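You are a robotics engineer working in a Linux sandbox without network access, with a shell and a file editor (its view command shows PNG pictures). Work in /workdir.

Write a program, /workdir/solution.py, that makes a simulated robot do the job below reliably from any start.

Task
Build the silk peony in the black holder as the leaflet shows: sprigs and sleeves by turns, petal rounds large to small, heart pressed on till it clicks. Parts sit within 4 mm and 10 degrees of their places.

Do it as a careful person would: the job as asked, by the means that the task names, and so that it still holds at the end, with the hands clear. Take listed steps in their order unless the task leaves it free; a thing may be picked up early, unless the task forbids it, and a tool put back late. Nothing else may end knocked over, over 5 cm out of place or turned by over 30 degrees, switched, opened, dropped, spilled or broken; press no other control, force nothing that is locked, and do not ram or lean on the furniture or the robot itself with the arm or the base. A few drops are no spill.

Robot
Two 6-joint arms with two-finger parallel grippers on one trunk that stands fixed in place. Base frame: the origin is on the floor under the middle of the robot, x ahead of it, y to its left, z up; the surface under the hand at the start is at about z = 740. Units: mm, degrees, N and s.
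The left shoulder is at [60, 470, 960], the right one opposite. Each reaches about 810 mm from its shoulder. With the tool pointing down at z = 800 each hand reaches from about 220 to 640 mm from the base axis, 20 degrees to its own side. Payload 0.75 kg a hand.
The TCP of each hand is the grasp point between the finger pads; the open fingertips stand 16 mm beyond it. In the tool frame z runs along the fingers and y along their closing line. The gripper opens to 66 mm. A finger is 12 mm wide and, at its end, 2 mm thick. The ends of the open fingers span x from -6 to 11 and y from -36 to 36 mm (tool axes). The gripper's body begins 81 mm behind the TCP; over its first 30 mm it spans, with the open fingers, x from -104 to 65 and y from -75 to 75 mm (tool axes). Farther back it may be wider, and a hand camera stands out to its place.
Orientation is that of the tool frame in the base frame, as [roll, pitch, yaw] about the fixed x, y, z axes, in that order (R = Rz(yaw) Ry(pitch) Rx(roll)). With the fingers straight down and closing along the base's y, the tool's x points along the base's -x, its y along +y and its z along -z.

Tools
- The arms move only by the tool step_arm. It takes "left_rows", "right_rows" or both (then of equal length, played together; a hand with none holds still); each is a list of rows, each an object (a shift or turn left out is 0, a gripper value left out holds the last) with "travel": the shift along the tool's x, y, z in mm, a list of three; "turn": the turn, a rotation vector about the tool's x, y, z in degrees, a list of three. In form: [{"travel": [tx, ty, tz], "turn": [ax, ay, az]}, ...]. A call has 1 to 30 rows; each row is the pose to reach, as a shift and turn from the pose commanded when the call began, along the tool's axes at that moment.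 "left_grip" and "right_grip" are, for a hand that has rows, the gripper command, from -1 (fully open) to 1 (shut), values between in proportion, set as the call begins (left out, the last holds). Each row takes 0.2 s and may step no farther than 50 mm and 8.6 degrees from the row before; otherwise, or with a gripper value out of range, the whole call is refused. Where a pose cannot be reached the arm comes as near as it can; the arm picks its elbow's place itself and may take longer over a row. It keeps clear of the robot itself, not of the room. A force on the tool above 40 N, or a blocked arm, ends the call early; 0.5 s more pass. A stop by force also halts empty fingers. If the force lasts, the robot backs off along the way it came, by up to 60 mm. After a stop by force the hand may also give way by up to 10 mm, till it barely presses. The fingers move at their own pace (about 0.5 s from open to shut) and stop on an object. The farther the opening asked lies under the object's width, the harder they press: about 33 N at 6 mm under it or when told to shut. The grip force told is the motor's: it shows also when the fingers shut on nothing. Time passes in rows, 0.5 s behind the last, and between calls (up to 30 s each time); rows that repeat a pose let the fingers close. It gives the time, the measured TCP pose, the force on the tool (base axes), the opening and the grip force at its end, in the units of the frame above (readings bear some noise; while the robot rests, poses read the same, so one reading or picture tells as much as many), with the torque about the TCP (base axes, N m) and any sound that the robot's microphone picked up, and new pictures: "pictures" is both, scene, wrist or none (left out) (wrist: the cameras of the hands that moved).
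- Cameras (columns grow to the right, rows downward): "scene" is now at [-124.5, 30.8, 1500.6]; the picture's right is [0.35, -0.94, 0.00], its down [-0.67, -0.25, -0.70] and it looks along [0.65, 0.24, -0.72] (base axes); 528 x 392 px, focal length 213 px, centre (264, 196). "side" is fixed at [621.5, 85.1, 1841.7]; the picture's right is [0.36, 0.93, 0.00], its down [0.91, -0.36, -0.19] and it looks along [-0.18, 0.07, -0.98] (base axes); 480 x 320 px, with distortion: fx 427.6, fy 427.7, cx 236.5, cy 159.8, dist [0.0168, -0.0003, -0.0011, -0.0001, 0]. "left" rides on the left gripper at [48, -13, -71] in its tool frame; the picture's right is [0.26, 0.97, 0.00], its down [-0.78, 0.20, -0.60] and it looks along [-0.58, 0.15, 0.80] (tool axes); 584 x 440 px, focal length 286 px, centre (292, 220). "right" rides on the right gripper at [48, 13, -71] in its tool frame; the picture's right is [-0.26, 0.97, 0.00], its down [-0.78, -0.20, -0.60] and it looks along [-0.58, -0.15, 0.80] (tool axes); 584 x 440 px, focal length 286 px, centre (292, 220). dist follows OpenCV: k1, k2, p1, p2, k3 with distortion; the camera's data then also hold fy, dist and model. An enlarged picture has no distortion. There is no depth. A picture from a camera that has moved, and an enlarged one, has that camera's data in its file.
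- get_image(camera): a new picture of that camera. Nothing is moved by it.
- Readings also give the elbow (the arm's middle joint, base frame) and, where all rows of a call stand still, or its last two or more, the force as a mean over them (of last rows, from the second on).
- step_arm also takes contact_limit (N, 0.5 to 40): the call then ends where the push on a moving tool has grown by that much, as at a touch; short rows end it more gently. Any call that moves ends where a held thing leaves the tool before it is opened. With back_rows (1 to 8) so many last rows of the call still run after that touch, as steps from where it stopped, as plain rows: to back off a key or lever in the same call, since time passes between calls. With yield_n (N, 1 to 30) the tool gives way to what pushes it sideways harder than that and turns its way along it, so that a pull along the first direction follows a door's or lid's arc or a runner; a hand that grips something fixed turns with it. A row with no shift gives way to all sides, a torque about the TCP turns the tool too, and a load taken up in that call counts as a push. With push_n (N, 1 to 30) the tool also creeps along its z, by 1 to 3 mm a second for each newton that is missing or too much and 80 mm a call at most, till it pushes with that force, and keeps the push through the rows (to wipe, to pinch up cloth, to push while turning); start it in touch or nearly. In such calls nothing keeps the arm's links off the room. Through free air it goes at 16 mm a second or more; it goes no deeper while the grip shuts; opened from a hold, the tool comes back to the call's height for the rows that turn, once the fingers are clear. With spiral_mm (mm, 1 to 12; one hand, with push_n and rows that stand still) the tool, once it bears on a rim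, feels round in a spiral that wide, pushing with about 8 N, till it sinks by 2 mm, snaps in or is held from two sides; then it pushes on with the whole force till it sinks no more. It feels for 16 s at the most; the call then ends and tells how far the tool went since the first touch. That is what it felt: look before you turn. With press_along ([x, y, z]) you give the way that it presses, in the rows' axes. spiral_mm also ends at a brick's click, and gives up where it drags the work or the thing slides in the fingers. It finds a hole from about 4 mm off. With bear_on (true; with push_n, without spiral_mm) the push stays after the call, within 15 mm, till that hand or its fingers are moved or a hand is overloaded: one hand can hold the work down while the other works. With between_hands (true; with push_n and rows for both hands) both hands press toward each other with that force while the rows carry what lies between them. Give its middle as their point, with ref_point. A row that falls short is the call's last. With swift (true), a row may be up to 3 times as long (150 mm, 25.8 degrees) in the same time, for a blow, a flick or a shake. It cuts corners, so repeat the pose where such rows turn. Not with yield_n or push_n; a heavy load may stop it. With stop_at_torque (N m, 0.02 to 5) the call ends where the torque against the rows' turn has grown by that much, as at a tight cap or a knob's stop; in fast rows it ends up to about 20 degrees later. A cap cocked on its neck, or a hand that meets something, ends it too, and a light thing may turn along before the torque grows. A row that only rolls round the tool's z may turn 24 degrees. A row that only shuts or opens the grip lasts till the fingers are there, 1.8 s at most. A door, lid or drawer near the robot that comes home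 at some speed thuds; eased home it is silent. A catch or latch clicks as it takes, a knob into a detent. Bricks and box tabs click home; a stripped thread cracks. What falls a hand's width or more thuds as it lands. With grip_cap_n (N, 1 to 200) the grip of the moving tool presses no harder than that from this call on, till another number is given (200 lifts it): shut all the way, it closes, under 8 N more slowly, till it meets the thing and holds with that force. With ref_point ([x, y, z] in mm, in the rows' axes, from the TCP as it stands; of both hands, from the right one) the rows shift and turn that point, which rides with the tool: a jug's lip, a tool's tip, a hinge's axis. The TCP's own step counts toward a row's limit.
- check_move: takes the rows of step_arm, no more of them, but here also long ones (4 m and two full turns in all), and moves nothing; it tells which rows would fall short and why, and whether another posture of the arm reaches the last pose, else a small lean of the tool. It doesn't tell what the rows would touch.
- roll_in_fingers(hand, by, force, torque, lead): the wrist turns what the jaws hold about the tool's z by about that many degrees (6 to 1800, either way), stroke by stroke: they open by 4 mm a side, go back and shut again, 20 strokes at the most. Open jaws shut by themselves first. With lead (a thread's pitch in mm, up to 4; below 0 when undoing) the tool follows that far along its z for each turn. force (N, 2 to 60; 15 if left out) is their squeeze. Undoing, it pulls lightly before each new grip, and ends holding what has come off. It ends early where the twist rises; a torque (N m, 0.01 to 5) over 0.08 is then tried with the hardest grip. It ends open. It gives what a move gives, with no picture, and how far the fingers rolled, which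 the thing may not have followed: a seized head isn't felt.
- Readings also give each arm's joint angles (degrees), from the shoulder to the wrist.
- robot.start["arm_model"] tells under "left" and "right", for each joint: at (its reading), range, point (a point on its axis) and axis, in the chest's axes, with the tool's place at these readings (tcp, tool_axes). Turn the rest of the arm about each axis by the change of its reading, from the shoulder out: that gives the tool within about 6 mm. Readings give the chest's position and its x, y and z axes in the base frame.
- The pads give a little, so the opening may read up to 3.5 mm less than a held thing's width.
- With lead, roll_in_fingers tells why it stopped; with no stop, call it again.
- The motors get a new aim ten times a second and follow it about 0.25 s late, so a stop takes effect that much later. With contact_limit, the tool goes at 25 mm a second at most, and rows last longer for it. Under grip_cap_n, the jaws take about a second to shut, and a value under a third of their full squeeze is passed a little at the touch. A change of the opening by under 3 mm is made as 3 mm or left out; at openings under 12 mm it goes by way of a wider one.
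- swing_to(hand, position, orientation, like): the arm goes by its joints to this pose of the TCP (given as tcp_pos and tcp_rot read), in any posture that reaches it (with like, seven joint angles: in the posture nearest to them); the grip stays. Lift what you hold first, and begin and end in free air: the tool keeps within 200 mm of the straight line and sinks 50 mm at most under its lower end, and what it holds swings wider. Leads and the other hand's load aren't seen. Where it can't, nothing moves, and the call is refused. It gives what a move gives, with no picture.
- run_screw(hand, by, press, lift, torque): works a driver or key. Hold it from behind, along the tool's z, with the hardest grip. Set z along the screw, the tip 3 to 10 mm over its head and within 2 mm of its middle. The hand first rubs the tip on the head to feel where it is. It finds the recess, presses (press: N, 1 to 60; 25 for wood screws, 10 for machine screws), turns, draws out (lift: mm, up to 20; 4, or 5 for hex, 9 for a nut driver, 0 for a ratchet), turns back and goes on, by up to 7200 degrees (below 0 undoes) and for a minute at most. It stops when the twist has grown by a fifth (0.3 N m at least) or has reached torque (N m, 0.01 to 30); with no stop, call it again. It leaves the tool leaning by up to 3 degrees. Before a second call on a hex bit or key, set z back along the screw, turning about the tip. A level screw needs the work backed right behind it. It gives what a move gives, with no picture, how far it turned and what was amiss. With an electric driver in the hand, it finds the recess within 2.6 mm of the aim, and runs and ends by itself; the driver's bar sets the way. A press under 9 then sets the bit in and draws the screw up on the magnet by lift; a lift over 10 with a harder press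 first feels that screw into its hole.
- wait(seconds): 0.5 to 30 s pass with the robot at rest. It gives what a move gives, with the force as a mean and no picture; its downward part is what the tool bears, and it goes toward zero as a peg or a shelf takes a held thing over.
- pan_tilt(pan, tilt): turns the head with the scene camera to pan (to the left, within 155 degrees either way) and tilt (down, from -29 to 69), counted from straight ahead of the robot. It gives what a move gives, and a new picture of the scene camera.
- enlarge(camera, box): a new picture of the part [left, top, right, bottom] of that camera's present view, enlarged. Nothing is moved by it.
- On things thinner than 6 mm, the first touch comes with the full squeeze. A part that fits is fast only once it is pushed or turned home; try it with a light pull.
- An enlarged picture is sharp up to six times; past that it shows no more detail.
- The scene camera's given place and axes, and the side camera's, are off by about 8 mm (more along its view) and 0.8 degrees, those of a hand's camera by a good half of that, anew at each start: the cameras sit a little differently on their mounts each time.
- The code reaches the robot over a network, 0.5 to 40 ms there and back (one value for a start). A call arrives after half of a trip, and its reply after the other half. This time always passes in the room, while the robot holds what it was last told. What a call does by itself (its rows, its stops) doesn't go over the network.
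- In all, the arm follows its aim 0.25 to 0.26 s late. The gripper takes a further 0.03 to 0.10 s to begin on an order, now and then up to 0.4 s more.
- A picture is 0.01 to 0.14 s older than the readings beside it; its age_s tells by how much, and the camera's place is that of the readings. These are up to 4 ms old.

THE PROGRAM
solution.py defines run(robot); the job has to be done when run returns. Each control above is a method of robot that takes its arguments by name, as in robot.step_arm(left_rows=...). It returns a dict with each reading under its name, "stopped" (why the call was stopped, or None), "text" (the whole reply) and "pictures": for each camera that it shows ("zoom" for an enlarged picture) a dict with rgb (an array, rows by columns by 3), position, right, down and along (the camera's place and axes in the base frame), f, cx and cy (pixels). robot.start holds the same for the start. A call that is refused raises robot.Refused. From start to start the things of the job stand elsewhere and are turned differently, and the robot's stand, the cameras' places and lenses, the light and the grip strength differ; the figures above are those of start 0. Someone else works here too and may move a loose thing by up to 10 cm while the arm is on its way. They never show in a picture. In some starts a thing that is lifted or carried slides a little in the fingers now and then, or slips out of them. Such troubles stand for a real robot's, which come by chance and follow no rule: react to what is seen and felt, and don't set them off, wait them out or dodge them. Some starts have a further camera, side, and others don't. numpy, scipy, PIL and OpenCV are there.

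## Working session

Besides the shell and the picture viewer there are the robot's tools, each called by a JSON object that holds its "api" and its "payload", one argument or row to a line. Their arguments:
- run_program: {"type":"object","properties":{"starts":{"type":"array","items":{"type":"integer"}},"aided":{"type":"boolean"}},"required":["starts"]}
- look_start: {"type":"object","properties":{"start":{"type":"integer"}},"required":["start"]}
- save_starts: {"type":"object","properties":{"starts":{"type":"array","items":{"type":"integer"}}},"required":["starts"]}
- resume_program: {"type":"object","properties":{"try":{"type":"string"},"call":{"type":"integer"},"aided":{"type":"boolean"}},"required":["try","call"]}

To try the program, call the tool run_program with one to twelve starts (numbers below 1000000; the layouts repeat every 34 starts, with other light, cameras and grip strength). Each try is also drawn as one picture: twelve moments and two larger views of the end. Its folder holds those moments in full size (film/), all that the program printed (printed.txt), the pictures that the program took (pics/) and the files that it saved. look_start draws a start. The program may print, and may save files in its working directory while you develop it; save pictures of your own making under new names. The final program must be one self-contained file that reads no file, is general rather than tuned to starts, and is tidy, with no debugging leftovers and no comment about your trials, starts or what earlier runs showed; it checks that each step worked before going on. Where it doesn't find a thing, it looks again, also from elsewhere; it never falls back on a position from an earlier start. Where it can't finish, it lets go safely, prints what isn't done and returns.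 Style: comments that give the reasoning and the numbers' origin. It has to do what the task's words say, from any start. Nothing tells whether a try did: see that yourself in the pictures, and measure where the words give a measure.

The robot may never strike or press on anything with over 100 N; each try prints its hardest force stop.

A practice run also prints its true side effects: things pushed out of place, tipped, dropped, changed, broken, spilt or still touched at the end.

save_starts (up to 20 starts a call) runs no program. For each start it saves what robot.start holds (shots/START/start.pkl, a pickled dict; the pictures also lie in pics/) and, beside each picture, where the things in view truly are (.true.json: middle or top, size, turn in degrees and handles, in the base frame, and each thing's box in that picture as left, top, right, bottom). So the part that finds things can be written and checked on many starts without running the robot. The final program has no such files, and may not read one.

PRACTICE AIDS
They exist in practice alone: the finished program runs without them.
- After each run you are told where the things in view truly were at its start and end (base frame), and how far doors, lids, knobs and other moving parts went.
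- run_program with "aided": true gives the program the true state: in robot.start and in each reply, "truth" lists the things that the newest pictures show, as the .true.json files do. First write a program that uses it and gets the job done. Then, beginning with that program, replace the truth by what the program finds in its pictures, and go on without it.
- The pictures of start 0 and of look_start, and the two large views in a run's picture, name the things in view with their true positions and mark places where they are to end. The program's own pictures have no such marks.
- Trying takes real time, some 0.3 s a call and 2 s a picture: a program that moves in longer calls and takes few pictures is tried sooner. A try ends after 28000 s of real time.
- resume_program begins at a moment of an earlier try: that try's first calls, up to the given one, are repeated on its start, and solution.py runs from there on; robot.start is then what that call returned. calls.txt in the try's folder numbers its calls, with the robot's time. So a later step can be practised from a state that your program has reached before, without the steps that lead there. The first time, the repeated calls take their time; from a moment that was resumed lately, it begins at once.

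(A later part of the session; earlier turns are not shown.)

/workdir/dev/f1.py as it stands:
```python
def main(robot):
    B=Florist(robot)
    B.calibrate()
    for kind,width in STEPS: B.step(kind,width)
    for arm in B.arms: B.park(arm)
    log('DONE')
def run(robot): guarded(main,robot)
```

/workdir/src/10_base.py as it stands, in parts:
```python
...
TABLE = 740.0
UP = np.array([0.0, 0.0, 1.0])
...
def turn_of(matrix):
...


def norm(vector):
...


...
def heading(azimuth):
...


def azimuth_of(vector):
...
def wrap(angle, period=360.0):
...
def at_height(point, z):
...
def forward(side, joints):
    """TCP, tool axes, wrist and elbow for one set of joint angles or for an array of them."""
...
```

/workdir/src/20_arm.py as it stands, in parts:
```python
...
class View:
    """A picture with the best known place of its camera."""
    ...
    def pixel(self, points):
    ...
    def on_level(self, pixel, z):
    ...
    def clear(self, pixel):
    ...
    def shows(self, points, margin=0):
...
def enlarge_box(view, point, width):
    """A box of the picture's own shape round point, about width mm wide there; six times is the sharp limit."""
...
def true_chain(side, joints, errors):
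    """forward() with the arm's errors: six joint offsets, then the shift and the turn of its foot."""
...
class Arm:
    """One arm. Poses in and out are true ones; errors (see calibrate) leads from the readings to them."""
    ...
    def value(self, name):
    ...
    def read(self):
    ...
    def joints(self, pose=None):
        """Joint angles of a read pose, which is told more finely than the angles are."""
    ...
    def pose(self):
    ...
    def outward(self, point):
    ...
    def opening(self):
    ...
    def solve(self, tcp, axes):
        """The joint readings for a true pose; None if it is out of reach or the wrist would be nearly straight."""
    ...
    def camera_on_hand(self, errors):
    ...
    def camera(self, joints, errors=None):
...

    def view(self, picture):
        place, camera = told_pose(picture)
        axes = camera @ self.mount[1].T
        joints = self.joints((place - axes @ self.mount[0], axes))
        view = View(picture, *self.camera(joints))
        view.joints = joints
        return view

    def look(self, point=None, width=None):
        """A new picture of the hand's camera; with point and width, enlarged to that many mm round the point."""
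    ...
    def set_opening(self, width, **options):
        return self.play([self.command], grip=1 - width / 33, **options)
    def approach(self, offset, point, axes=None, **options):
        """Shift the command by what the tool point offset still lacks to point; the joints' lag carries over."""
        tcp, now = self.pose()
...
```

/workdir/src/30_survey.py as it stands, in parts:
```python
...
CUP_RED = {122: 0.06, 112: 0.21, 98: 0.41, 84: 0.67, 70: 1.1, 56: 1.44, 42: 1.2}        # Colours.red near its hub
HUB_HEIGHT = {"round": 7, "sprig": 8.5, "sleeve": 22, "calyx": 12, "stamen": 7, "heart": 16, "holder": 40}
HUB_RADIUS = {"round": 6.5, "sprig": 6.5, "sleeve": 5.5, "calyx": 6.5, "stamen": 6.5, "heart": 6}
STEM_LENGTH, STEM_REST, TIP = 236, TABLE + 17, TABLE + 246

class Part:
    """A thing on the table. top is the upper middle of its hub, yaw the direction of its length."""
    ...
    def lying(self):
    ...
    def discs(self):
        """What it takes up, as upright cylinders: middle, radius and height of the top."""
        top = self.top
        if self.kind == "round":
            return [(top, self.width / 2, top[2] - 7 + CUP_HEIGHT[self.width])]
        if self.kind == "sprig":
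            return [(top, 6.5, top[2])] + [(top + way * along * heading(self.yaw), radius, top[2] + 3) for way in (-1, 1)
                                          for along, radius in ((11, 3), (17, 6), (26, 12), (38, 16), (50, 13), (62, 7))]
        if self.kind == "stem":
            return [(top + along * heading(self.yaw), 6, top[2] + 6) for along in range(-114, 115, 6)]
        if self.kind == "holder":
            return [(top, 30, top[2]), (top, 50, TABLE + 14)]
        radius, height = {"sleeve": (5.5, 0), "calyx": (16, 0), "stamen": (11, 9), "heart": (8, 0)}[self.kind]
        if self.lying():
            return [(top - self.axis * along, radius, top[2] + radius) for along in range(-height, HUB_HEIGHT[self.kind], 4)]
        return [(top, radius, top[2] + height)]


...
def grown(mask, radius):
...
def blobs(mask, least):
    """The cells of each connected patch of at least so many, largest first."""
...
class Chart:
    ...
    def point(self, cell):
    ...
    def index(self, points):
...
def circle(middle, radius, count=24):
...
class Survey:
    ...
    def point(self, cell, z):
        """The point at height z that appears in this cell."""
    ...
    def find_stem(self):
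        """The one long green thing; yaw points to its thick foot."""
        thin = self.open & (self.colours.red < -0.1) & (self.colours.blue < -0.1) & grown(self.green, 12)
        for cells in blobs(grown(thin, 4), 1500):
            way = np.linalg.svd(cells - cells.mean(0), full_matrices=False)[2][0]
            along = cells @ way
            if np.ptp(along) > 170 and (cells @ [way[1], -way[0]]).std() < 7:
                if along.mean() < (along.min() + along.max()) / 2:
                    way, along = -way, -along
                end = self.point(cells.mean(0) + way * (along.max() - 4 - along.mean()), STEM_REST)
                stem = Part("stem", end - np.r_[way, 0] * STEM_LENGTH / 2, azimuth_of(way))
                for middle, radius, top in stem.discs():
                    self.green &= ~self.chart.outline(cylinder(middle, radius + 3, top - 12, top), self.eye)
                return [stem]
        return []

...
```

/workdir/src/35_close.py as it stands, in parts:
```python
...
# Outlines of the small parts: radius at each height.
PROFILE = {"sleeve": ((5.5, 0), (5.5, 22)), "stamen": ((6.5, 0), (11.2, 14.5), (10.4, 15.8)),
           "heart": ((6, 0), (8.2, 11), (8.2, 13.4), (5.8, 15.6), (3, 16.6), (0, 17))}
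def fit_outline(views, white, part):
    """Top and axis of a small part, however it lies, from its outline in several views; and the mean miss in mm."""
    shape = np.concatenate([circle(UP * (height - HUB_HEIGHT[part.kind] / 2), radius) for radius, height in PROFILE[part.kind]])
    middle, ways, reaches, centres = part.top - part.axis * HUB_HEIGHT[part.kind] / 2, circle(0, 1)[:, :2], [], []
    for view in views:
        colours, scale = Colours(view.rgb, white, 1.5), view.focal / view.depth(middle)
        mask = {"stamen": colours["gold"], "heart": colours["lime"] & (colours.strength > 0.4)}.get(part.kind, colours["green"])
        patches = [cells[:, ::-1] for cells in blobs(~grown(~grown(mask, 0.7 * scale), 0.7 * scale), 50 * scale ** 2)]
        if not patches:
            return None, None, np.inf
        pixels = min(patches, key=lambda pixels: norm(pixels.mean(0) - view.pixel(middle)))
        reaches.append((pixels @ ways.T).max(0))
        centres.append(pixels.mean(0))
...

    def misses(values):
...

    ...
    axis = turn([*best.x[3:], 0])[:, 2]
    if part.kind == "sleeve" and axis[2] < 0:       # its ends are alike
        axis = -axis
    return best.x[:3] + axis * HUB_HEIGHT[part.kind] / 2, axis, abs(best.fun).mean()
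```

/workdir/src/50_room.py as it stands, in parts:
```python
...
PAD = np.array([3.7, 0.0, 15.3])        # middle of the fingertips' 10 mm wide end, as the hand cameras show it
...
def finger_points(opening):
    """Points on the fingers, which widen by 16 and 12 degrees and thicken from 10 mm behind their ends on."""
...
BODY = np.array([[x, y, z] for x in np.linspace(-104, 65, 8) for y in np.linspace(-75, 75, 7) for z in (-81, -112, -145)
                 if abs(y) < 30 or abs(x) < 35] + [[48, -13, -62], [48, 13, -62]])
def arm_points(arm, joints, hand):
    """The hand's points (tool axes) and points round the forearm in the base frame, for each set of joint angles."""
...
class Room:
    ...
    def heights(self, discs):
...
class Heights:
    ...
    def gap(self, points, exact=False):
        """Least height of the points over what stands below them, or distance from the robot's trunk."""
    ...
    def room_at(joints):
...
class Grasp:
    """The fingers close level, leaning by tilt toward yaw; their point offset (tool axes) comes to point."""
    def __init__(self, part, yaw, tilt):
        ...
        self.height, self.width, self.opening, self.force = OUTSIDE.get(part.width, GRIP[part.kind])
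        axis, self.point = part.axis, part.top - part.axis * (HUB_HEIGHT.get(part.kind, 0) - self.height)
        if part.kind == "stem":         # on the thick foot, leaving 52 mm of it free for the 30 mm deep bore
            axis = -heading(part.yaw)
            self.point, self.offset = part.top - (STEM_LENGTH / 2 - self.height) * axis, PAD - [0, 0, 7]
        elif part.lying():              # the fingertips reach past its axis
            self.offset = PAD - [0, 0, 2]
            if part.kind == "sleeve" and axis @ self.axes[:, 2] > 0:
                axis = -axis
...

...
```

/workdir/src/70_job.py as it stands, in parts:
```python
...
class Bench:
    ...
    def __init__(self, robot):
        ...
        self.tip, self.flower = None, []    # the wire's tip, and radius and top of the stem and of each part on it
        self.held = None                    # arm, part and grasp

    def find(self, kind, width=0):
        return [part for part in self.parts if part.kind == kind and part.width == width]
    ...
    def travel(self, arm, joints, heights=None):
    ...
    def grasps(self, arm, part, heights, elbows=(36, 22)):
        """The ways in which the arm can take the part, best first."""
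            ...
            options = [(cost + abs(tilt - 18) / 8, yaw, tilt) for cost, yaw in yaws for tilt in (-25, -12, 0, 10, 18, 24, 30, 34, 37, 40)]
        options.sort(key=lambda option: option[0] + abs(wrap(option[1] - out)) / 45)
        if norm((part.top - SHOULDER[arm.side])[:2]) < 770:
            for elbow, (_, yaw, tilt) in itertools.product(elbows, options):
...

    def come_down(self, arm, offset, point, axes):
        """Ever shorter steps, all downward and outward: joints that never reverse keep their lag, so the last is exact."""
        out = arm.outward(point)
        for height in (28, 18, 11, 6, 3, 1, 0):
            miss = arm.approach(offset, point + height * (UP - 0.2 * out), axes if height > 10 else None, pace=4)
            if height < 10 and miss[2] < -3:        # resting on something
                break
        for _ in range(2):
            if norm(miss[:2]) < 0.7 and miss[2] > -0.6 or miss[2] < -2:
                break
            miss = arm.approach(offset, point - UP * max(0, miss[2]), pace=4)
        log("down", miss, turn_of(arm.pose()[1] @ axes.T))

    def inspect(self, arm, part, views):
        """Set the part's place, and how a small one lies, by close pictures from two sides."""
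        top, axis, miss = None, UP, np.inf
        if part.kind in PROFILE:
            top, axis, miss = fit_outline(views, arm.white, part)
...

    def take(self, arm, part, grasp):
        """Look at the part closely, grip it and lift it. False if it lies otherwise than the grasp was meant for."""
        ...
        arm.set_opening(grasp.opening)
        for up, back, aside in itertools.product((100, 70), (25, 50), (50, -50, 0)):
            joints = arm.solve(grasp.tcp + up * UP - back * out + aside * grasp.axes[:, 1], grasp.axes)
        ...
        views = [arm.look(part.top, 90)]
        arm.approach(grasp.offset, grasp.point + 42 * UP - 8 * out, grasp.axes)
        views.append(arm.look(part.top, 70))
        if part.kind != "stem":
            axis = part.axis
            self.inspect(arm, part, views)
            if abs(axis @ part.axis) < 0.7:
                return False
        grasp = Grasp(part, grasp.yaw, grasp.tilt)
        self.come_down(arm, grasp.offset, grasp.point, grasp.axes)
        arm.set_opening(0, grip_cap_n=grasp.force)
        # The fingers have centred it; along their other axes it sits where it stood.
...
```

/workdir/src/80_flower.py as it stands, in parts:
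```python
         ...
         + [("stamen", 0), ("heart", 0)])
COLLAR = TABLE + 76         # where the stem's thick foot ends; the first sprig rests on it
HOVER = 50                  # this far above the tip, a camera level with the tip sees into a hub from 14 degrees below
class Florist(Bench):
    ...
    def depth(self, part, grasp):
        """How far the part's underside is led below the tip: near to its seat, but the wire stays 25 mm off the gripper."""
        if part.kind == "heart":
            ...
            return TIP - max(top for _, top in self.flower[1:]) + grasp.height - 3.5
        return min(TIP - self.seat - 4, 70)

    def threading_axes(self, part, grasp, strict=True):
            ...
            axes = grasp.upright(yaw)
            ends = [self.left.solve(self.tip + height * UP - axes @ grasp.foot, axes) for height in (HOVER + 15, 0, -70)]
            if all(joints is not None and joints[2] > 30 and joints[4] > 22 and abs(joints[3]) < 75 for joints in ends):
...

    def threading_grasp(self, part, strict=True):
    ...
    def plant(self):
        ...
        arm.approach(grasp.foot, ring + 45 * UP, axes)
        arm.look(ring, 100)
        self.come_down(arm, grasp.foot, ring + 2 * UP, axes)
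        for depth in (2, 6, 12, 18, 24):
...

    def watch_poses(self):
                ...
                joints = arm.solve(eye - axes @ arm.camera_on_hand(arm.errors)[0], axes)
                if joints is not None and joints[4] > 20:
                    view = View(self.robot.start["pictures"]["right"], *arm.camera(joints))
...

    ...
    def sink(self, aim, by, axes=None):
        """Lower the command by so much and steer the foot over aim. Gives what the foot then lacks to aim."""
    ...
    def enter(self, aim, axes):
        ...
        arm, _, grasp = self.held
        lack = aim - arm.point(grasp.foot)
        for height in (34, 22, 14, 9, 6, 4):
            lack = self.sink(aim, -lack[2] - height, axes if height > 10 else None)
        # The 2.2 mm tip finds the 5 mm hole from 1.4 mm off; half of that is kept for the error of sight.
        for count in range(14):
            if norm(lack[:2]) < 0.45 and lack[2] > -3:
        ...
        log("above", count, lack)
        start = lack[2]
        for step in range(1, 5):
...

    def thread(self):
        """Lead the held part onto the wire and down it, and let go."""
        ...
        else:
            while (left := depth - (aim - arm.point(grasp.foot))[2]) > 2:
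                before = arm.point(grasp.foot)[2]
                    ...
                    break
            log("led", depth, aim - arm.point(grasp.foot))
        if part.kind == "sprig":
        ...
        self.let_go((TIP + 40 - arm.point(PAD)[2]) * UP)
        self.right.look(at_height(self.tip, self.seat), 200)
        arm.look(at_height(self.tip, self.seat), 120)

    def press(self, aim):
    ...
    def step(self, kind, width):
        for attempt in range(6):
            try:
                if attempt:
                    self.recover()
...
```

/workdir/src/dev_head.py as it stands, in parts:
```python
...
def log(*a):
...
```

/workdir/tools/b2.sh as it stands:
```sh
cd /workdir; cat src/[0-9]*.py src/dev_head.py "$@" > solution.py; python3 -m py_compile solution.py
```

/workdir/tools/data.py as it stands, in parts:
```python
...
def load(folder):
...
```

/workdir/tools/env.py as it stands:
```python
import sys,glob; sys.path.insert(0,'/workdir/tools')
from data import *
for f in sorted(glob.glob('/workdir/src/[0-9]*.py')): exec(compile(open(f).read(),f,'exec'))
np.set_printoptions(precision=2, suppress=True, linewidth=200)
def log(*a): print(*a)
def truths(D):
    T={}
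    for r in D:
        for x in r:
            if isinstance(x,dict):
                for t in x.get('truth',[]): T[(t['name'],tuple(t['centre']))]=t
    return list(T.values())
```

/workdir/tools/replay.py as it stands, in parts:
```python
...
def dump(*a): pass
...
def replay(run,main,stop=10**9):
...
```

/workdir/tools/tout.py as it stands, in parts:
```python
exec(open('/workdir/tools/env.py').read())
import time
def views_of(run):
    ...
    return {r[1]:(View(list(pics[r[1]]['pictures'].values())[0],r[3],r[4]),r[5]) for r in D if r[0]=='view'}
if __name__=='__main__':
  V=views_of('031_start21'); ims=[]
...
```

```bash
cd /workdir && cat > /tmp/lag.py <<'E'
exec(open('/workdir/tools/replay.py').read())
exec(open('/workdir/dev/f1.py').read())
REC=[]
_play=Arm.play
def play(self,poses,grip=None,**o):
    q0=self.joints(); c0=self.joints(self.command)
    r=_play(self,poses,grip,**o)
    cs=[self.joints(p) for p in poses[-3:]]
    REC.append((self.side,self.link.robot.D[self.link.robot.i-1][1],q0,c0,self.joints(),self.joints(self.command),len(poses)))
    return r
Arm.play=play
replay(sys.argv[1],main,int(sys.argv[2]))
pickle.dump(REC,open('/tmp/rec.pkl','wb'))
E
time python3 /tmp/lag.py 032_start5 260; cat > /tmp/lag2.py <<'E'
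import pickle,numpy as np
np.set_printoptions(precision=2, suppress=True, linewidth=200)
REC=pickle.load(open('/tmp/rec.pkl','rb'))
for s,n,q0,c0,q,c,k in REC:
    if s=='left' and (152<n<178 or 205<n<228): print(n,k,'dc',c-c0,'dq',q-q0,'lag',c-q)
E
python3 /tmp/lag2.py
```

```text
replay ended: end
153 1 dc [ 0.07 -0.8   2.81  0.05 -1.8  -0.25] dq [ 0.04 -1.05  3.2  -0.07 -2.03 -0.47] lag [ 0.12 -1.7   0.22 -0.58 -0.31  0.23]
159 5 dc [-0.03 -0.47  4.23  0.34 -3.12 -1.  ] dq [-0.05 -0.22  4.08  0.1  -3.29 -1.04] lag [ 0.18 -1.45 -0.11 -0.28  0.19  0.3 ]
160 3 dc [ 0.02 -0.62  3.08  0.39 -2.25 -0.8 ] dq [ 0.05 -0.16  2.04  0.06 -1.39 -0.03] lag [ 0.15 -1.91  0.93  0.05 -0.67 -0.47]
161 3 dc [-0.03 -0.6   2.8   0.45 -2.41 -1.31] dq [-0.04 -0.81  3.28  0.48 -2.73 -1.65] lag [ 0.15 -1.69  0.45  0.02 -0.35 -0.13]
162 2 dc [ 0.02  0.05  0.79  0.05 -0.81 -0.24] dq [ 0.03 -0.18  0.68  0.   -0.82 -0.21] lag [ 0.14 -1.46  0.55  0.07 -0.34 -0.15]
163 2 dc [ 0.01 -0.12  1.34  0.09 -1.16 -0.36] dq [ 0.01 -0.13  1.83  0.14 -1.46 -0.6 ] lag [ 0.14 -1.46  0.06  0.02 -0.04  0.09]
164 1 dc [ 0.    0.16 -0.26 -0.01  0.1   0.03] dq [ 0.01  0.02 -0.05 -0.    0.03  0.02] lag [ 0.13 -1.32 -0.16  0.02  0.03  0.11]
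165 1 dc [-0.01  0.13 -0.07  0.01 -0.06 -0.03] dq [ 0.    0.   -0.04 -0.    0.04  0.01] lag [ 0.12 -1.19 -0.19  0.03 -0.06  0.07]
166 1 dc [-0.01  0.13 -0.07  0.01 -0.06 -0.03] dq [-0.07  0.08 -0.16  0.12  0.07 -0.16] lag [ 0.18 -1.14 -0.09 -0.08 -0.19  0.2 ]
167 1 dc [ 0.02  0.02  0.12  0.   -0.14 -0.02] dq [ 0.    0.04 -0.12 -0.01  0.08  0.03] lag [ 0.2  -1.16  0.15 -0.07 -0.41  0.15]
168 1 dc [ 0.02 -0.02  0.18  0.01 -0.16 -0.03] dq [ 0.05 -0.06  0.02 -0.08 -0.06  0.08] lag [ 0.17 -1.12  0.31  0.02 -0.51  0.04]
169 1 dc [-0.01 -0.03  0.2   0.02 -0.16 -0.06] dq [-0.   -0.06  0.12  0.03 -0.34 -0.02] lag [ 0.16 -1.09  0.4   0.01 -0.34  0.  ]
170 1 dc [-0.   -0.24  0.55  0.03 -0.3  -0.1 ] dq [-0.01 -0.06  0.11  0.04 -0.16 -0.12] lag [ 0.17 -1.26  0.83 -0.01 -0.48  0.03]
171 1 dc [-0.01 -0.28  0.62  0.03 -0.33 -0.11] dq [ 0.02  0.06  0.68 -0.01 -0.32 -0.1 ] lag [ 0.14 -1.6   0.78  0.03 -0.49  0.02]
172 1 dc [-0.01  0.    0.47  0.04 -0.45 -0.16] dq [ 0.01 -0.07  0.59  0.01 -0.53 -0.05] lag [ 0.12 -1.53  0.66  0.06 -0.41 -0.09]
173 1 dc [-0.01  0.04  0.41  0.04 -0.43 -0.15] dq [-0.05 -0.06  0.59  0.14 -0.55 -0.23] lag [ 0.16 -1.43  0.49 -0.04 -0.28 -0.  ]
175 4 dc [ 0.02  0.07  2.17  0.21 -2.15 -0.68] dq [ 0.04 -0.06  2.21  0.23 -2.18 -0.73] lag [ 0.14 -1.3   0.45 -0.06 -0.25  0.05]
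176 4 dc [-0.01  0.19  1.98  0.24 -2.06 -0.71] dq [ 0.   -0.05  2.28  0.24 -2.13 -0.71] lag [ 0.12 -1.06  0.14 -0.06 -0.18  0.06]
177 4 dc [ 0.01  0.48  1.49  0.24 -1.88 -0.64] dq [ 0.01 -0.05  1.29  0.2  -1.76 -0.59] lag [ 0.12 -0.53  0.34 -0.02 -0.3   0.01]
206 3 dc [-0.01 -0.98  3.39  0.13 -2.72 -0.24] dq [-0.01 -0.82  3.07  0.18 -2.46 -0.26] lag [ 0.14 -1.61  0.24 -0.34 -0.28  0.  ]
207 3 dc [-0.   -0.48  2.42 -0.05 -2.04  0.  ] dq [-0.03 -0.08  1.46  0.03 -1.48 -0.1 ] lag [ 0.16 -2.    1.2  -0.42 -0.84  0.1 ]
208 2 dc [-0.   -0.54  2.17 -0.01 -1.63  0.04] dq [ 0.01 -0.48  2.41 -0.01 -1.82  0.04] lag [ 0.15 -2.05  0.96 -0.42 -0.65  0.1 ]
209 1 dc [-0.01 -0.02  0.28  0.   -0.25  0.  ] dq [ 0.01 -0.25  0.74  0.02 -0.49 -0.08] lag [ 0.13 -1.82  0.5  -0.44 -0.41  0.17]
210 1 dc [-0.03  0.17  0.03  0.01 -0.2  -0.03] dq [-0.01 -0.03  0.03  0.   -0.1  -0.  ] lag [ 0.1  -1.62  0.49 -0.44 -0.5   0.15]
211 1 dc [-0.03  0.12 -0.05  0.01 -0.07 -0.02] dq [ 0.    0.03 -0.09 -0.03  0.06  0.1 ] lag [ 0.08 -1.53  0.52 -0.4  -0.64  0.02]
212 1 dc [-0.02  0.1  -0.02  0.01 -0.08 -0.02] dq [ 0.03 -0.01  0.04 -0.08 -0.23 -0.05] lag [ 0.03 -1.41  0.46 -0.31 -0.49  0.06]
213 1 dc [-0.01 -0.1   0.33  0.   -0.22 -0.  ] dq [-0.01 -0.03  0.03  0.   -0.1  -0.  ] lag [ 0.03 -1.49  0.76 -0.31 -0.61  0.06]
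214 1 dc [-0.   -0.17  0.44 -0.   -0.27  0.  ] dq [-0.07 -0.04  0.43  0.02 -0.29 -0.07] lag [ 0.1  -1.62  0.77 -0.33 -0.59  0.13]
215 1 dc [ 0.07 -0.08  0.28 -0.02 -0.2   0.08] dq [ 0.01 -0.05  0.27 -0.   -0.22  0.01] lag [ 0.16 -1.65  0.78 -0.36 -0.57  0.2 ]
216 1 dc [ 0.07 -0.06  0.25 -0.02 -0.19  0.07] dq [ 0.02  0.05  0.09 -0.01 -0.04  0.02] lag [ 0.2  -1.75  0.94 -0.37 -0.72  0.24]
217 1 dc [ 0.04 -0.06  0.58 -0.02 -0.52  0.06] dq [-0.01 -0.07  0.66  0.   -0.69  0.  ] lag [ 0.26 -1.74  0.87 -0.39 -0.55  0.3 ]
218 1 dc [ 0.06 -0.14  0.72 -0.02 -0.58  0.08] dq [ 0.02 -0.07  1.09 -0.01 -0.72  0.03] lag [ 0.3  -1.82  0.5  -0.4  -0.41  0.34]
220 4 dc [ 0.05  0.01  2.28 -0.03 -2.29  0.12] dq [ 0.15 -0.02  1.66 -0.08 -1.83  0.3 ] lag [ 0.2  -1.79  1.11 -0.35 -0.86  0.17]
221 4 dc [-0.08 -0.12  2.5   0.   -2.38 -0.01] dq [ 0.01 -0.17  2.78  0.01 -2.61 -0.03] lag [ 0.11 -1.74  0.83 -0.36 -0.63  0.19]
222 4 dc [-0.08  0.15  2.05  0.   -2.19 -0.02] dq [ 0.03 -0.08  2.22  0.   -2.34 -0.02] lag [ 0.   -1.51  0.66 -0.36 -0.48  0.19]
223 4 dc [-0.11  0.24  1.89  0.01 -2.13 -0.05] dq [-0.02 -0.08  1.85 -0.01 -2.08  0.03] lag [-0.09 -1.19  0.69 -0.33 -0.54  0.1 ]
224 4 dc [-0.08  0.3   1.8  -0.   -2.1  -0.02] dq [-0.04 -0.01  1.84 -0.01 -2.13  0.01] lag [-0.12 -0.89  0.65 -0.33 -0.51  0.08]
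225 4 dc [-0.02  0.36  1.7  -0.02 -2.06  0.04] dq [-0.06 -0.05  1.68 -0.   -2.02 -0.01] lag [-0.09 -0.47  0.68 -0.35 -0.55  0.13]
226 2 dc [ 0.05  0.19  0.95 -0.03 -1.15  0.09] dq [ 0.01 -0.    0.89 -0.01 -1.09  0.04] lag [-0.05 -0.28  0.74 -0.37 -0.6   0.19]
227 1 dc [ 0.05  0.03  0.38 -0.02 -0.41  0.07] dq [ 0.02 -0.02  0.61 -0.01 -0.49  0.03] lag [-0.01 -0.23  0.51 -0.38 -0.52  0.23]
real	0m27.753s
user	0m28.516s
sys	0m1.085s
```

```bash
cd /workdir && cat > /tmp/lag2.py <<'E'
exec(open('/workdir/tools/env.py').read())
REC=pickle.load(open('/tmp/rec.pkl','rb')); D={r[1]:r[3] for r in load('032_start5') if r[0]=='step_arm'}
out=[]
for s,n,q0,c0,q,c,k in REC:
    P=lambda j:(lambda t,a:t+a@PAD)(*forward(s,j)[:2])
    d=P(c)-P(c0)
    if -15<d[2]<0 and norm(d[:2])<8: out.append(f"{n}{s[0]}:{(P(q)-P(c))[2]:.0f}/{D[n][s+'_wrist_force'][2]:.0f}")
print(' '.join(out))
E
python3 /tmp/lag2.py
```

```text
75l:5/3 76l:5/4 77l:4/5 78l:5/5 79l:5/4 80l:5/4 81l:5/6 91l:9/3 92l:4/4 93l:5/4 94l:5/5 95l:5/6 96l:6/4 97l:5/5 98l:8/4 99l:11/6 100l:11/4 101l:11/4 102l:11/4 112r:4/5 113r:4/5 114r:6/4 115r:7/5 116r:7/5 117r:7/4 118r:7/6 124r:2/5 125r:2/4 126r:4/4 127r:6/4 128r:7/3 129r:8/3 130r:8/9 141l:6/4 142l:6/5 143l:6/5 144l:6/4 145l:6/5 146l:7/4 147l:8/3 148l:9/4 153l:-15/8 160l:-14/6 161l:-14/4 162l:-11/5 163l:-14/4 164l:-14/-3 165l:-13/-2 166l:-12/-2 167l:-11/-3 168l:-10/-2 169l:-9/3 170l:-8/3 171l:-11/4 172l:-11/4 173l:-11/4 175l:-10/4 176l:-10/3 177l:-3/4 189l:8/5 190l:8/4 191l:7/5 192l:5/4 193l:6/3 194l:5/4 198l:-13/8 206l:-15/3 207l:-13/7 208l:-15/5 209l:-15/5 210l:-14/4 211l:-13/2 212l:-12/5 213l:-11/5 214l:-12/6 215l:-12/6 216l:-12/5 217l:-12/5 218l:-15/5 220l:-12/5 221l:-13/4 222l:-11/2 223l:-8/2 224l:-5/3 225l:-1/5 226l:1/4 227l:0/2 239r:4/3 240r:7/4 241r:8/4 242r:9/5 243r:7/5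 245r:6/9 251r:2/4 252r:5/4 253r:9/4
```

```bash
cd /workdir && cat > tools/ed.py <<'E'
def sub(path,*pairs):
    path='/workdir/src/'+path; s=open(path).read()
    for a,b in zip(pairs[::2],pairs[1::2]):
        assert s.count(a)==1,(s.count(a),a[:70]); s=s.replace(a,b)
    open(path,'w').write(s)
def between(path,a,b,new):
    path='/workdir/src/'+path; s=open(path).read(); assert s.count(a)==1,(s.count(a),a)
    i=s.index(a); j=s.index(b,i+1) if b else len(s); open(path,'w').write(s[:i]+new+s[j:])
E
python3 - <<'E'
exec(open('/workdir/tools/ed.py').read())
sub('30_survey.py','"heart": 16, "holder": 40}','"heart": 16, "holder": 40, "stem": 62}','"stamen": 6.5, "heart": 6}','"stamen": 6.5, "heart": 6, "stem": 5.5}',
'''        if self.kind == "stem":
            return [(top + along * heading(self.yaw), 6, top[2] + 6) for along in range(-114, 115, 6)]
''','',
'''        radius, height = {"sleeve": (5.5, 0), "calyx": (16, 0), "stamen": (11, 9), "heart": (8, 0)}[self.kind]
''','''        radius, height = {"sleeve": (5.5, 0), "calyx": (16, 0), "stamen": (11, 9), "heart": (8, 0), "stem": (6, 174)}[self.kind]
''',
'''"""The one long green thing; yaw points to its thick foot."""''','''"""The one long green thing. Its thick foot counts as its hub."""''',
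'''                stem = Part("stem", end - np.r_[way, 0] * STEM_LENGTH / 2, azimuth_of(way))
''','''                stem = Part("stem", end - np.r_[way, 0] * HUB_HEIGHT["stem"])
                stem.axis = -np.r_[way, 0]
''',
'STEM_LENGTH, STEM_REST, TIP = 236, TABLE + 17, TABLE + 246','STEM_REST, TIP = TABLE + 17, TABLE + 246        # heights of the stem on its rest, and of its tip once it stands')
sub('35_close.py','PROFILE = {"sleeve": ((5.5, 0), (5.5, 22)),','PROFILE = {"sleeve": ((5.5, 0), (5.5, 22)), "stem": ((5.5, 0), (5.5, 62)),',
'''        patches = [cells[:, ::-1] for cells in blobs(~grown(~grown(mask, 0.7 * scale), 0.7 * scale), 50 * scale ** 2)]
''','''        mask = ~grown(~grown(mask, 0.7 * scale), 0.7 * scale)
        if part.kind == "stem":         # without its wire
            mask &= grown(~grown(~mask, 3.5 * scale), 5 * scale)
        patches = [cells[:, ::-1] for cells in blobs(mask, 50 * scale ** 2)]
''',
'''    if part.kind == "sleeve" and axis[2] < 0:       # its ends are alike
        axis = -axis
''','''    if part.kind in ("sleeve", "stem") and axis @ (part.axis + 0.1 * UP) < 0:       # their ends are alike
        axis = -axis
''')
between('50_room.py','        axis, self.point = part.axis','            if part.kind == "sleeve" and axis @','''        axis, self.point = part.axis, part.top - part.axis * (HUB_HEIGHT[part.kind] - self.height)
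        if part.lying():                # the fingertips reach past its axis, as far as the table lets them
            self.offset = PAD - [0, 0, 7 if part.kind == "stem" and self.point[2] > STEM_REST - 4 else 2]
''')
sub('70_job.py','''        if part.kind == "stem":
            options = [(0, part.yaw + 180, -30)]
        elif part.lying(): ''','''        if part.lying(): ''',
'''        options.sort(key=lambda option: option[0] + abs(wrap(option[1] - out)) / 45)
''','''        random = np.random.default_rng(self.setbacks)       # what has failed is not tried in just the same way again
        options.sort(key=lambda option: option[0] + abs(wrap(option[1] - out)) / 45 + min(self.setbacks, 1) * random.uniform())
''',
'''        self.held = None                    # arm, part and grasp
''','''        self.held = None                    # arm, part and grasp
        self.setbacks = 0                   # within the present step
''',
'''        if part.kind != "stem":
            axis = part.axis
            self.inspect(arm, part, views)
            if abs(axis @ part.axis) < 0.7:
                return False
        grasp = Grasp(part, grasp.yaw, grasp.tilt)
        self.come_down(arm, grasp.offset, grasp.point, grasp.axes)
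''','''        axis = part.axis
        self.inspect(arm, part, views)
        if abs(axis @ part.axis) < 0.7:
            return False
        grasp = Grasp(part, azimuth_of(part.axis * np.sign(part.axis @ heading(grasp.yaw))) if part.lying() else grasp.yaw, grasp.tilt)
        self.come_down(arm, grasp.offset, grasp.point, grasp.axes)
''')
between('70_job.py','    def come_down(','    def inspect(','''    def come_down(self, arm, offset, point, axes):
        """Ever shorter steps, all downward and outward: joints that never reverse keep their lag, so the last is exact."""
        out, pushes = arm.outward(point), []
        for height in (28, 18, 11, 6, 3, 1, 0, 0, 0, 0):
            goal = point + height * (UP - 0.2 * out)
            goal[2] = min(goal[2], arm.point(offset)[2])
            arm.approach(offset, goal, axes if height > 10 else None, pace=4)
            miss = point - arm.point(offset)
            pushes.append(arm.value("wrist_force")[2])
            if height < 2 and norm(miss[:2]) < 0.7 and miss[2] > -0.6:
                break
            if height < 10 and pushes[-1] > np.median(pushes[:4]) + 5:       # more than friction: it rests on something
                break
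        log("down", miss, turn_of(arm.pose()[1] @ axes.T), np.array(pushes))
        return miss

''')
between('70_job.py','        for up, back, aside in itertools','        arm.approach(grasp.offset, grasp.point + 42','''        self.travel(arm, self.first_look(arm, part, grasp, heights), heights)
        middle, width = part.top - part.axis * HUB_HEIGHT[part.kind] / 2, 50 + 1.4 * HUB_HEIGHT[part.kind]
        views = [arm.look(middle, width + 20)]
''')
sub('70_job.py','''        views.append(arm.look(part.top, 70))
''','''        views.append(arm.look(middle, width))
''','''    def take(self''','''    def first_look(self, arm, part, grasp, heights):
        """A posture above the grasp and to its side, so that this view and the one from just above it give the depth."""
        hand, out = np.r_[BODY, finger_points(grasp.opening)], arm.outward(part.top)
        needed = np.r_[circle(part.top, 16), circle(part.top - part.axis * HUB_HEIGHT[part.kind], 16)]
        for aside, up, back in itertools.product((50, -50, 30, -30, 0), (100, 70), (25, 0, 50)):
            joints = arm.solve(grasp.tcp + up * UP - back * out + aside * grasp.axes[:, 1], grasp.axes)
            if joints is not None and arm.sees(joints, needed) and heights.gap(arm_points(arm, joints, hand))[0] > 20:
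                return joints
        return arm.solve(grasp.tcp + 45 * UP - 8 * out, grasp.axes)

    def take(self''')
sub('20_arm.py','''    def view(self, picture):''','''    def sees(self, joints, points):
        """Whether the camera would show all the points in that posture, none behind the open fingers."""
        view = View(self.robot.start["pictures"][self.side], *self.camera(joints))
        view.covered = self.covered
        return view.shows(points).all() and view.clear(view.pixel(points)[None].astype(np.float32)).all()

    def view(self, picture):''','''        return self.play([self.command], grip=1 - width / 33, **options)
''','''        return self.play([self.command], grip=1 - width / 33, **options)

''')
between('80_flower.py','                if joints is not None and joints[4] > 20:','        pairs = ','''                if joints is not None and joints[4] > 20 and arm.sees(joints, needed) and room_at(joints)[0] > 30:
                    found[azimuth] = joints, distance
                    break
''')
between('80_flower.py','        start = lack[2]','    def thread(','''        # The joints' friction alone may hold the hand back by 7 mm.
        for _ in range(int((12 - lack[2]) / 2.5) + 1):
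            lack = self.sink(aim, 2.5)
            log("enter", lack, arm.value("wrist_force"))
            if lack[2] > 4:
                return True
        return False

''')
between('80_flower.py','            while (left :=','            log("led"','''            lack = aim - arm.point(grasp.foot)
            for _ in range(int(depth / 12) + 2):
                if lack[2] < depth - 3:
                    lack = self.sink(aim + slope * lack[2] * [1, 1, 0], min(depth - lack[2] - 1, 12))
''')
sub('80_flower.py','COLLAR = TABLE + 76 ','COLLAR = TABLE + 72 ','min(TIP - self.seat - 4, 70)','min(TIP - self.seat - 4, 85)','25 mm off','20 mm off','HOVER + 15, 0, -70','HOVER + 15, 0, -85',
'''        for attempt in range(6):
            try:
                if attempt:''','''        for self.setbacks in range(4):
            try:
                if self.setbacks:''','''        arm.look(ring, 100)
''','''        self.robot.enlarge(camera="scene", box=enlarge_box(View(self.robot.start["pictures"]["scene"], *self.scene), ring, 100))
''','''        self.right.look(at_height(self.tip, self.seat), 200)
        arm.look(at_height(self.tip, self.seat), 120)
''','''        self.right.look(self.tip - 20 * UP, 150)
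''')
E
sh tools/b2.sh dev/f1.py; cat > tools/l.sh <<'E'
cd /workdir; grep -v -e survey -e travel -e calibrated -e '^  *[-0-9]' ${4:+-E -e "$4"} runs/${3:-$(ls runs | tail -1)}/log.txt | cut -c1-${2:-200} | tail -n ${1:-60}
E
```

```text
(no output)
```

{"api": "run_program", "payload": {
  "starts": [5]
}}

```text
start 5: the program ran to its end; ended at 174 s after 119 calls; force stops 0; side effects: none; picture: runs/033_start5/film.png
truly, at the start (base frame, mm): stem holder middle [493.0, 100.0, 760.0], turned 69.0 degrees; flower stem middle [302.0, 209.0, 757.0], turned 179.0 degrees; leaf sprig middle [394.0, -190.0, 746.0], turned -90.0 degrees; stem sleeve middle [325.0, 62.0, 751.0], turned 164.0 degrees; leaf sprig middle [450.0, -192.0, 746.0], turned -94.0 degrees; stem sleeve middle [284.0, -46.0, 751.0], turned -44.0 degrees; leaf sprig middle [594.0, -199.0, 746.0], turned -70.0 degrees; stem sleeve middle [274.0, -251.0, 751.0], turned -12.0 degrees; calyx middle [419.0, -311.0, 746.0], turned -42.0 degrees; petal round middle [713.0, 428.0, 747.0], turned 82.0 degrees; petal round middle [428.0, 322.0, 751.0], turned -49.0 degrees; petal round middle [446.0, 511.0, 754.0], turned 47.0 degrees; petal round middle [590.0, 253.0, 754.0], turned -70.0 degrees; petal round middle [577.0, -48.0, 753.0], turned -75.0 degrees; petal round middle [399.0, -36.0, 752.0], turned -4.0 degrees; petal round middle [471.0, -62.0, 750.0], turned 115.0 degrees
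truly, at the end (base frame, mm): stem holder middle [493.0, 100.0, 760.0], turned 69.0 degrees; flower stem middle [302.0, 209.0, 757.0], turned 179.0 degrees; leaf sprig middle [394.0, -190.0, 746.0], turned -90.0 degrees; stem sleeve middle [325.0, 62.0, 751.0], turned 164.0 degrees; leaf sprig middle [450.0, -192.0, 746.0], turned -94.0 degrees; stem sleeve middle [284.0, -46.0, 751.0], turned -44.0 degrees; leaf sprig middle [594.0, -199.0, 746.0], turned -70.0 degrees; stem sleeve middle [274.0, -251.0, 751.0], turned -12.0 degrees; calyx middle [419.0, -311.0, 746.0], turned -42.0 degrees; petal round middle [713.0, 428.0, 747.0], turned 82.0 degrees; petal round middle [406.0, 275.0, 751.0], turned -55.0 degrees; petal round middle [446.0, 511.0, 754.0], turned 47.0 degrees; petal round middle [590.0, 253.0, 754.0], turned -70.0 degrees; petal round middle [577.0, -48.0, 753.0], turned -75.0 degrees; petal round middle [399.0, -36.0, 752.0], turned -4.0 degrees; petal round middle [471.0, -62.0, 750.0], turned 115.0 degrees
```

```bash
cd /workdir && sh tools/l.sh 30 150 | head -12; python3 tools/pics.py 033_start5 4 0.6 any 73-76,86-90 1.3
```

```text
74 125s outline stem [302.16 318.5  758.67] [0.1  0.05 0.99] 7.262139647726731
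74 125s TROUBLE the stem is not where it was
89 141s outline stem [302.16 318.37 759.12] [0.1  0.06 0.99] 7.259709805838225
89 141s TROUBLE the stem is not where it was
104 158s outline stem [302.01 318.65 758.45] [0.1  0.05 0.99] 7.100869294870925
104 158s TROUBLE the stem is not where it was
119 174s outline stem [302.06 318.76 757.69] [0.1  0.05 0.99] 7.1489339393193605
119 174s TROUBLE the stem is not where it was
119 174s Traceback (most recent call last):
  File "solution.py", line 1415, in guarded
    try: f(Rec(robot))
         ~^^^^^^^^^^^^
3
```

View /workdir/view/a.png

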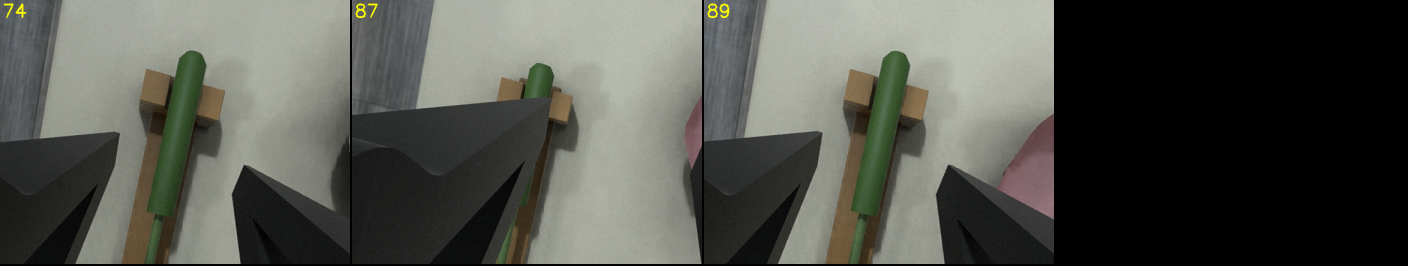

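```bash
cd /workdir && python3 - <<'E'
exec(open('/workdir/tools/ed.py').read())
between('20_arm.py','    def sees(','    def view(','''    def sees(self, joints, points):
        """Whether the camera would show all the points in that posture, none behind a finger."""
        picture, fingers = self.robot.start["pictures"][self.side], finger_points(self.opening())
        view, hand = View(picture, *self.camera(joints)), View(picture, *self.camera_on_hand(self.errors))
        outlines = [cv2.convexHull(hand.pixel(fingers[way * fingers[:, 1] > 0]).astype(np.float32)) for way in (-1, 1)]
        return view.shows(points).all() and all(cv2.pointPolygonTest(outline, pixel.tolist(), True) < -2
                                                for outline in outlines for pixel in view.pixel(points))

''')
sub('35_close.py','"stem": ((5.5, 0), (5.5, 62))','"stem": ((4.5, 0), (5.5, 2), (5.5, 60), (4.5, 62))')
sub('70_job.py','''        needed = np.r_[circle(part.top, 16), circle(part.top - part.axis * HUB_HEIGHT[part.kind], 16)]
''','''        needed = np.concatenate([circle(part.top - part.axis * HUB_HEIGHT[part.kind] * share, 14, 8) for share in (0, 0.5, 1)])
''','(50, -50, 30, -30, 0), (100, 70), (25, 0, 50)','(50, -50, 30, -30, 0), (100, 70), (25, 0, 50, -25)')
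E
cat > /tmp/t.py <<'E'
exec(open('/workdir/tools/replay.py').read())
exec(open('/workdir/dev/f1.py').read())
replay('033_start5',main,71)
L=B.left; stem=B.find('stem')[0]; g=B.threading_grasp(stem); print(stem.top,stem.axis,g.yaw,g.tilt,L.opening())
q=B.first_look(L,stem,g,B.heights()); print(true_chain('left',q,L.errors)[0]-g.tcp)
exec(open('/workdir/tools/tout.py').read().split("import time")[1].split("if __name__")[0])
V=views_of('033_start5'); print(fit_outline([V[74][0],V[89][0]],V[74][1],stem))
for p in B.parts:
    if p.kind in('holder','stem'): continue
    for A in B.arms:
        g=next(B.grasps(A,p,B.heights(p)),None)
        if g:
            A.opening=lambda: g.opening
            q=B.first_look(A,p,g,B.heights()); print(p,A.side,g.tilt,(true_chain(A.side,q,A.errors)[0]-g.tcp).round(),end='; ')
E
python3 /tmp/t.py; sh tools/b2.sh dev/f1.py
```

```text
replay ended: end
[300.98 262.88 757.  ] [-0.03 -1.   -0.  ] -91.46692576438411 -30 35.8
[ -7.93  31.82 100.  ]
(array([301.03, 260.97, 752.7 ]), array([-0.02, -1.  , -0.06]), np.float64(0.4340702997435438))
42 mm petal round left 30 [ 10.  70. 100.]; 42 mm petal round right 18 [-53.  18. 100.]; 112 mm petal round left 18 [ -4.  56. 100.]; 122 mm petal round left 24 [-21.  52. 100.]; 98 mm petal round left 18 [-30.  47. 100.]; 56 mm petal round left 18 [ 28.  48. 100.]; 56 mm petal round right 18 [-55.  11. 100.]; 70 mm petal round right 24 [-51.  23. 100.]; 84 mm petal round left 18 [ -4.  56. 100.]; sprig right 18 [-69. -14. 100.]; sprig right 18 [-70. -27. 100.]; sprig right 18 [-70.  -9. 100.]; stamen right 18 [-11.  35. 100.]; heart left 30 [ 24.  66. 100.]; heart right 18 [-54.  15. 100.]; calyx right 18 [-17.  40. 100.]; sleeve right 18 [-18.  32. 100.]; sleeve left 18 [ 40.  30. 100.]; sleeve right 18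 [ 33. -45. 100.]; sleeve left 18 [ 29.  48. 100.]; sleeve right 18 [-56.  -0. 100.]; 
```

```bash
cd /workdir && python3 - <<'E'
exec(open('/workdir/tools/ed.py').read())
between('70_job.py','        # The depth is the least sure.','        part.top, part.axis = top, axis','''        # The depth is the least sure, but the table, the 8 mm pin board and the stem's rest are level and of known height.
        levels = []
        if axis[2] > 0.99:
            axis, levels = UP, TABLE + HUB_HEIGHT[part.kind] + np.array([0, 8])
        elif abs(axis[2]) < 0.14 and part.kind in ("sleeve", "stem"):
            axis, levels = heading(azimuth_of(axis)), (TABLE + 5.5, STEM_REST if part.kind == "stem" else TABLE + 13.5)
        for level in levels:
            if abs(top[2] - level) < 3.5:
                top = views[-1].on_level(views[-1].pixel(top), level)
''')
E
sh tools/b2.sh dev/f1.py
```

```text
(no output)
```

{"api": "run_program", "payload": {
  "starts": [5]
}}

```text
start 5: the program ran to its end; ended at 297 s after 232 calls; force stops 0; side effects: peony sleeve0 is still touched; picture: runs/034_start5/film.png
truly, at the start (base frame, mm): stem holder middle [493.0, 100.0, 760.0], turned 69.0 degrees; flower stem middle [302.0, 209.0, 757.0], turned 179.0 degrees; leaf sprig middle [394.0, -190.0, 746.0], turned -90.0 degrees; stem sleeve middle [325.0, 62.0, 751.0], turned 164.0 degrees; leaf sprig middle [450.0, -192.0, 746.0], turned -94.0 degrees; stem sleeve middle [284.0, -46.0, 751.0], turned -44.0 degrees; leaf sprig middle [594.0, -199.0, 746.0], turned -70.0 degrees; stem sleeve middle [274.0, -251.0, 751.0], turned -12.0 degrees; calyx middle [419.0, -311.0, 746.0], turned -42.0 degrees; petal round middle [713.0, 428.0, 747.0],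 turned 82.0 degrees; petal round middle [428.0, 322.0, 751.0], turned -49.0 degrees; petal round middle [446.0, 511.0, 754.0], turned 47.0 degrees; petal round middle [590.0, 253.0, 754.0], turned -70.0 degrees; petal round middle [577.0, -48.0, 753.0], turned -75.0 degrees; petal round middle [399.0, -36.0, 752.0], turned -4.0 degrees; petal round middle [471.0, -62.0, 750.0], turned 115.0 degrees
truly, at the end (base frame, mm): stem holder middle [493.0, 100.0, 760.0], turned 69.0 degrees; flower stem middle [493.0, 100.0, 868.0], turned -80.0 degrees; leaf sprig middle [493.0, 100.0, 818.0], turned -101.0 degrees; stem sleeve middle [289.0, 525.0, 1061.0], turned -129.0 degrees; leaf sprig middle [450.0, -192.0, 746.0], turned -94.0 degrees; stem sleeve middle [284.0, -46.0, 751.0], turned -44.0 degrees; leaf sprig middle [594.0, -199.0, 746.0], turned -70.0 degrees; stem sleeve middle [274.0, -251.0, 751.0], turned -12.0 degrees; calyx middle [419.0, -311.0, 746.0], turned -42.0 degrees; petal round middle [713.0, 428.0, 747.0], turned 82.0 degrees; petal round middle [428.0, 322.0, 751.0], turned -49.0 degrees; petal round middle [446.0, 511.0, 754.0], turned 47.0 degrees; petal round middle [590.0, 253.0, 754.0], turned -70.0 degrees; petal round middle [577.0, -48.0, 753.0], turned -75.0 degrees; petal round middle [399.0, -36.0, 752.0], turned -4.0 degrees; petal round middle [471.0, -62.0, 750.0], turned 115.0 degrees
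```

```bash
cd /workdir && sh tools/l.sh 60 150 | grep -v '^  ' | head -40; python3 tools/pics.py 034_start5 4 0.6 any 88-92,170-235 1.3
```

```text
74 124s outline stem [300.81 260.44 755.01] [-0.02 -1.   -0.03] 0.41379627031169824
74 124s inspect stem [300.81 260.44 755.01] [-0.25 -2.48 -1.99] 0.41379627031169824
81 130s down [-0.25  0.24  1.26] [-0.07  0.21  0.08] [4.9 4.4 4.1 4.6 5.1 5.2 5.1]
82 131s gripped stem 9.6 -91.33894842503481 -30 [-0.87 -0.   -0.5 ] [50.46 -0.   33.77]
94 147s down [-0.01  0.6  -0.43] [0.17 0.76 0.02] [3.  4.  4.7 4.3 3.7 4.4 4.4]
95 148s in 2 [-0.28  0.8  -1.58]
96 149s in 6 [-0.24  0.35  0.19]
97 150s in 12 [-0.22 -0.3   0.18]
98 151s in 18 [-0.16 -0.47 -0.55]
99 152s in 24 [-0.05 -0.71  0.04]
101 154s relocate sprig right [372.   52.  748.5] 73.0
107 167s inspect sprig [ 386.53 -195.75  748.95] [ 0.01 -0.73  0.3 ] 0.016189484783215115
117 176s down [0.6  0.86 1.1 ] [ 0.73 -0.74 -0.14] [4.6 5.3 5.1 5.1 5.2 4.6 4.2 4.1 6.7 8.2]
118 177s gripped sprig 13.8 88.0 18 [-0.32 -0.   -0.95] [ 3.95 -0.   17.3 ]
130 190s down [-1.28 -1.52  0.06] [ 1.37 -0.45 -0.2 ] [4.  4.  3.8 3.9 4.2 5.1 4.1 3.5 8.2 5.7]
138 205s inspect sprig [372.47  53.01 749.05] [0.47 1.01 0.55] 0.11484904832572296
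148 214s down [-1.84  0.95  0.41] [-0.59 -0.35 -0.18] [4.2 3.8 3.8 5.5 4.2 4.3 4.7 4.6 2.2 3.4]
149 215s gripped sprig 13.1 273.0 24 [-0.42  0.   -0.91] [ 6.8  -0.   17.96]
154 222s watch [(25, 205), (105, 205)]
158 234s sight sprig tip [1.61 0.25 0.52] 0.56 hole [ 1.89 -0.87  0.33] 0.63
177 249s above 13 [-0.03 -0.34 -0.87]
178 250s enter [-0.06 -0.45  1.34] [14.6, -10.0, 4.5]
179 250s enter [-0.3   0.07  2.32] [14.0, -9.5, 4.3]
180 251s enter [-0.04  0.03  6.24] [14.3, -8.7, 3.7]
189 262s led 85 [ 0.45 -0.1  82.46]
198 278s outline sleeve [320.71  58.23 762.01] [-0.01  0.02  1.  ] 0.17477483018434628
198 278s inspect sleeve [320.71  58.23 762.01] [-0.26 -0.18  0.39] 0.17477483018434628
205 285s down [-0.34  0.27  0.6 ] [ 0.27  0.16 -0.27] [3.9 4.1 4.4 4.2 5.3 4.2 4.7]
206 286s gripped sleeve 9.9 -57.62366563254792 18 [-0.31 -0.   -0.95] [ 9.84 -0.   24.94]
207 288s TROUBLE the sleeve cannot be held over the wire
216 292s TROUBLE the sleeve cannot be held over the wire
224 292s TROUBLE the sleeve cannot be held over the wire
232 292s TROUBLE the sleeve cannot be held over the wire
232 292s Traceback (most recent call last):
<run_path>.Trouble: the sleeve cannot be held over the wire

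28
```

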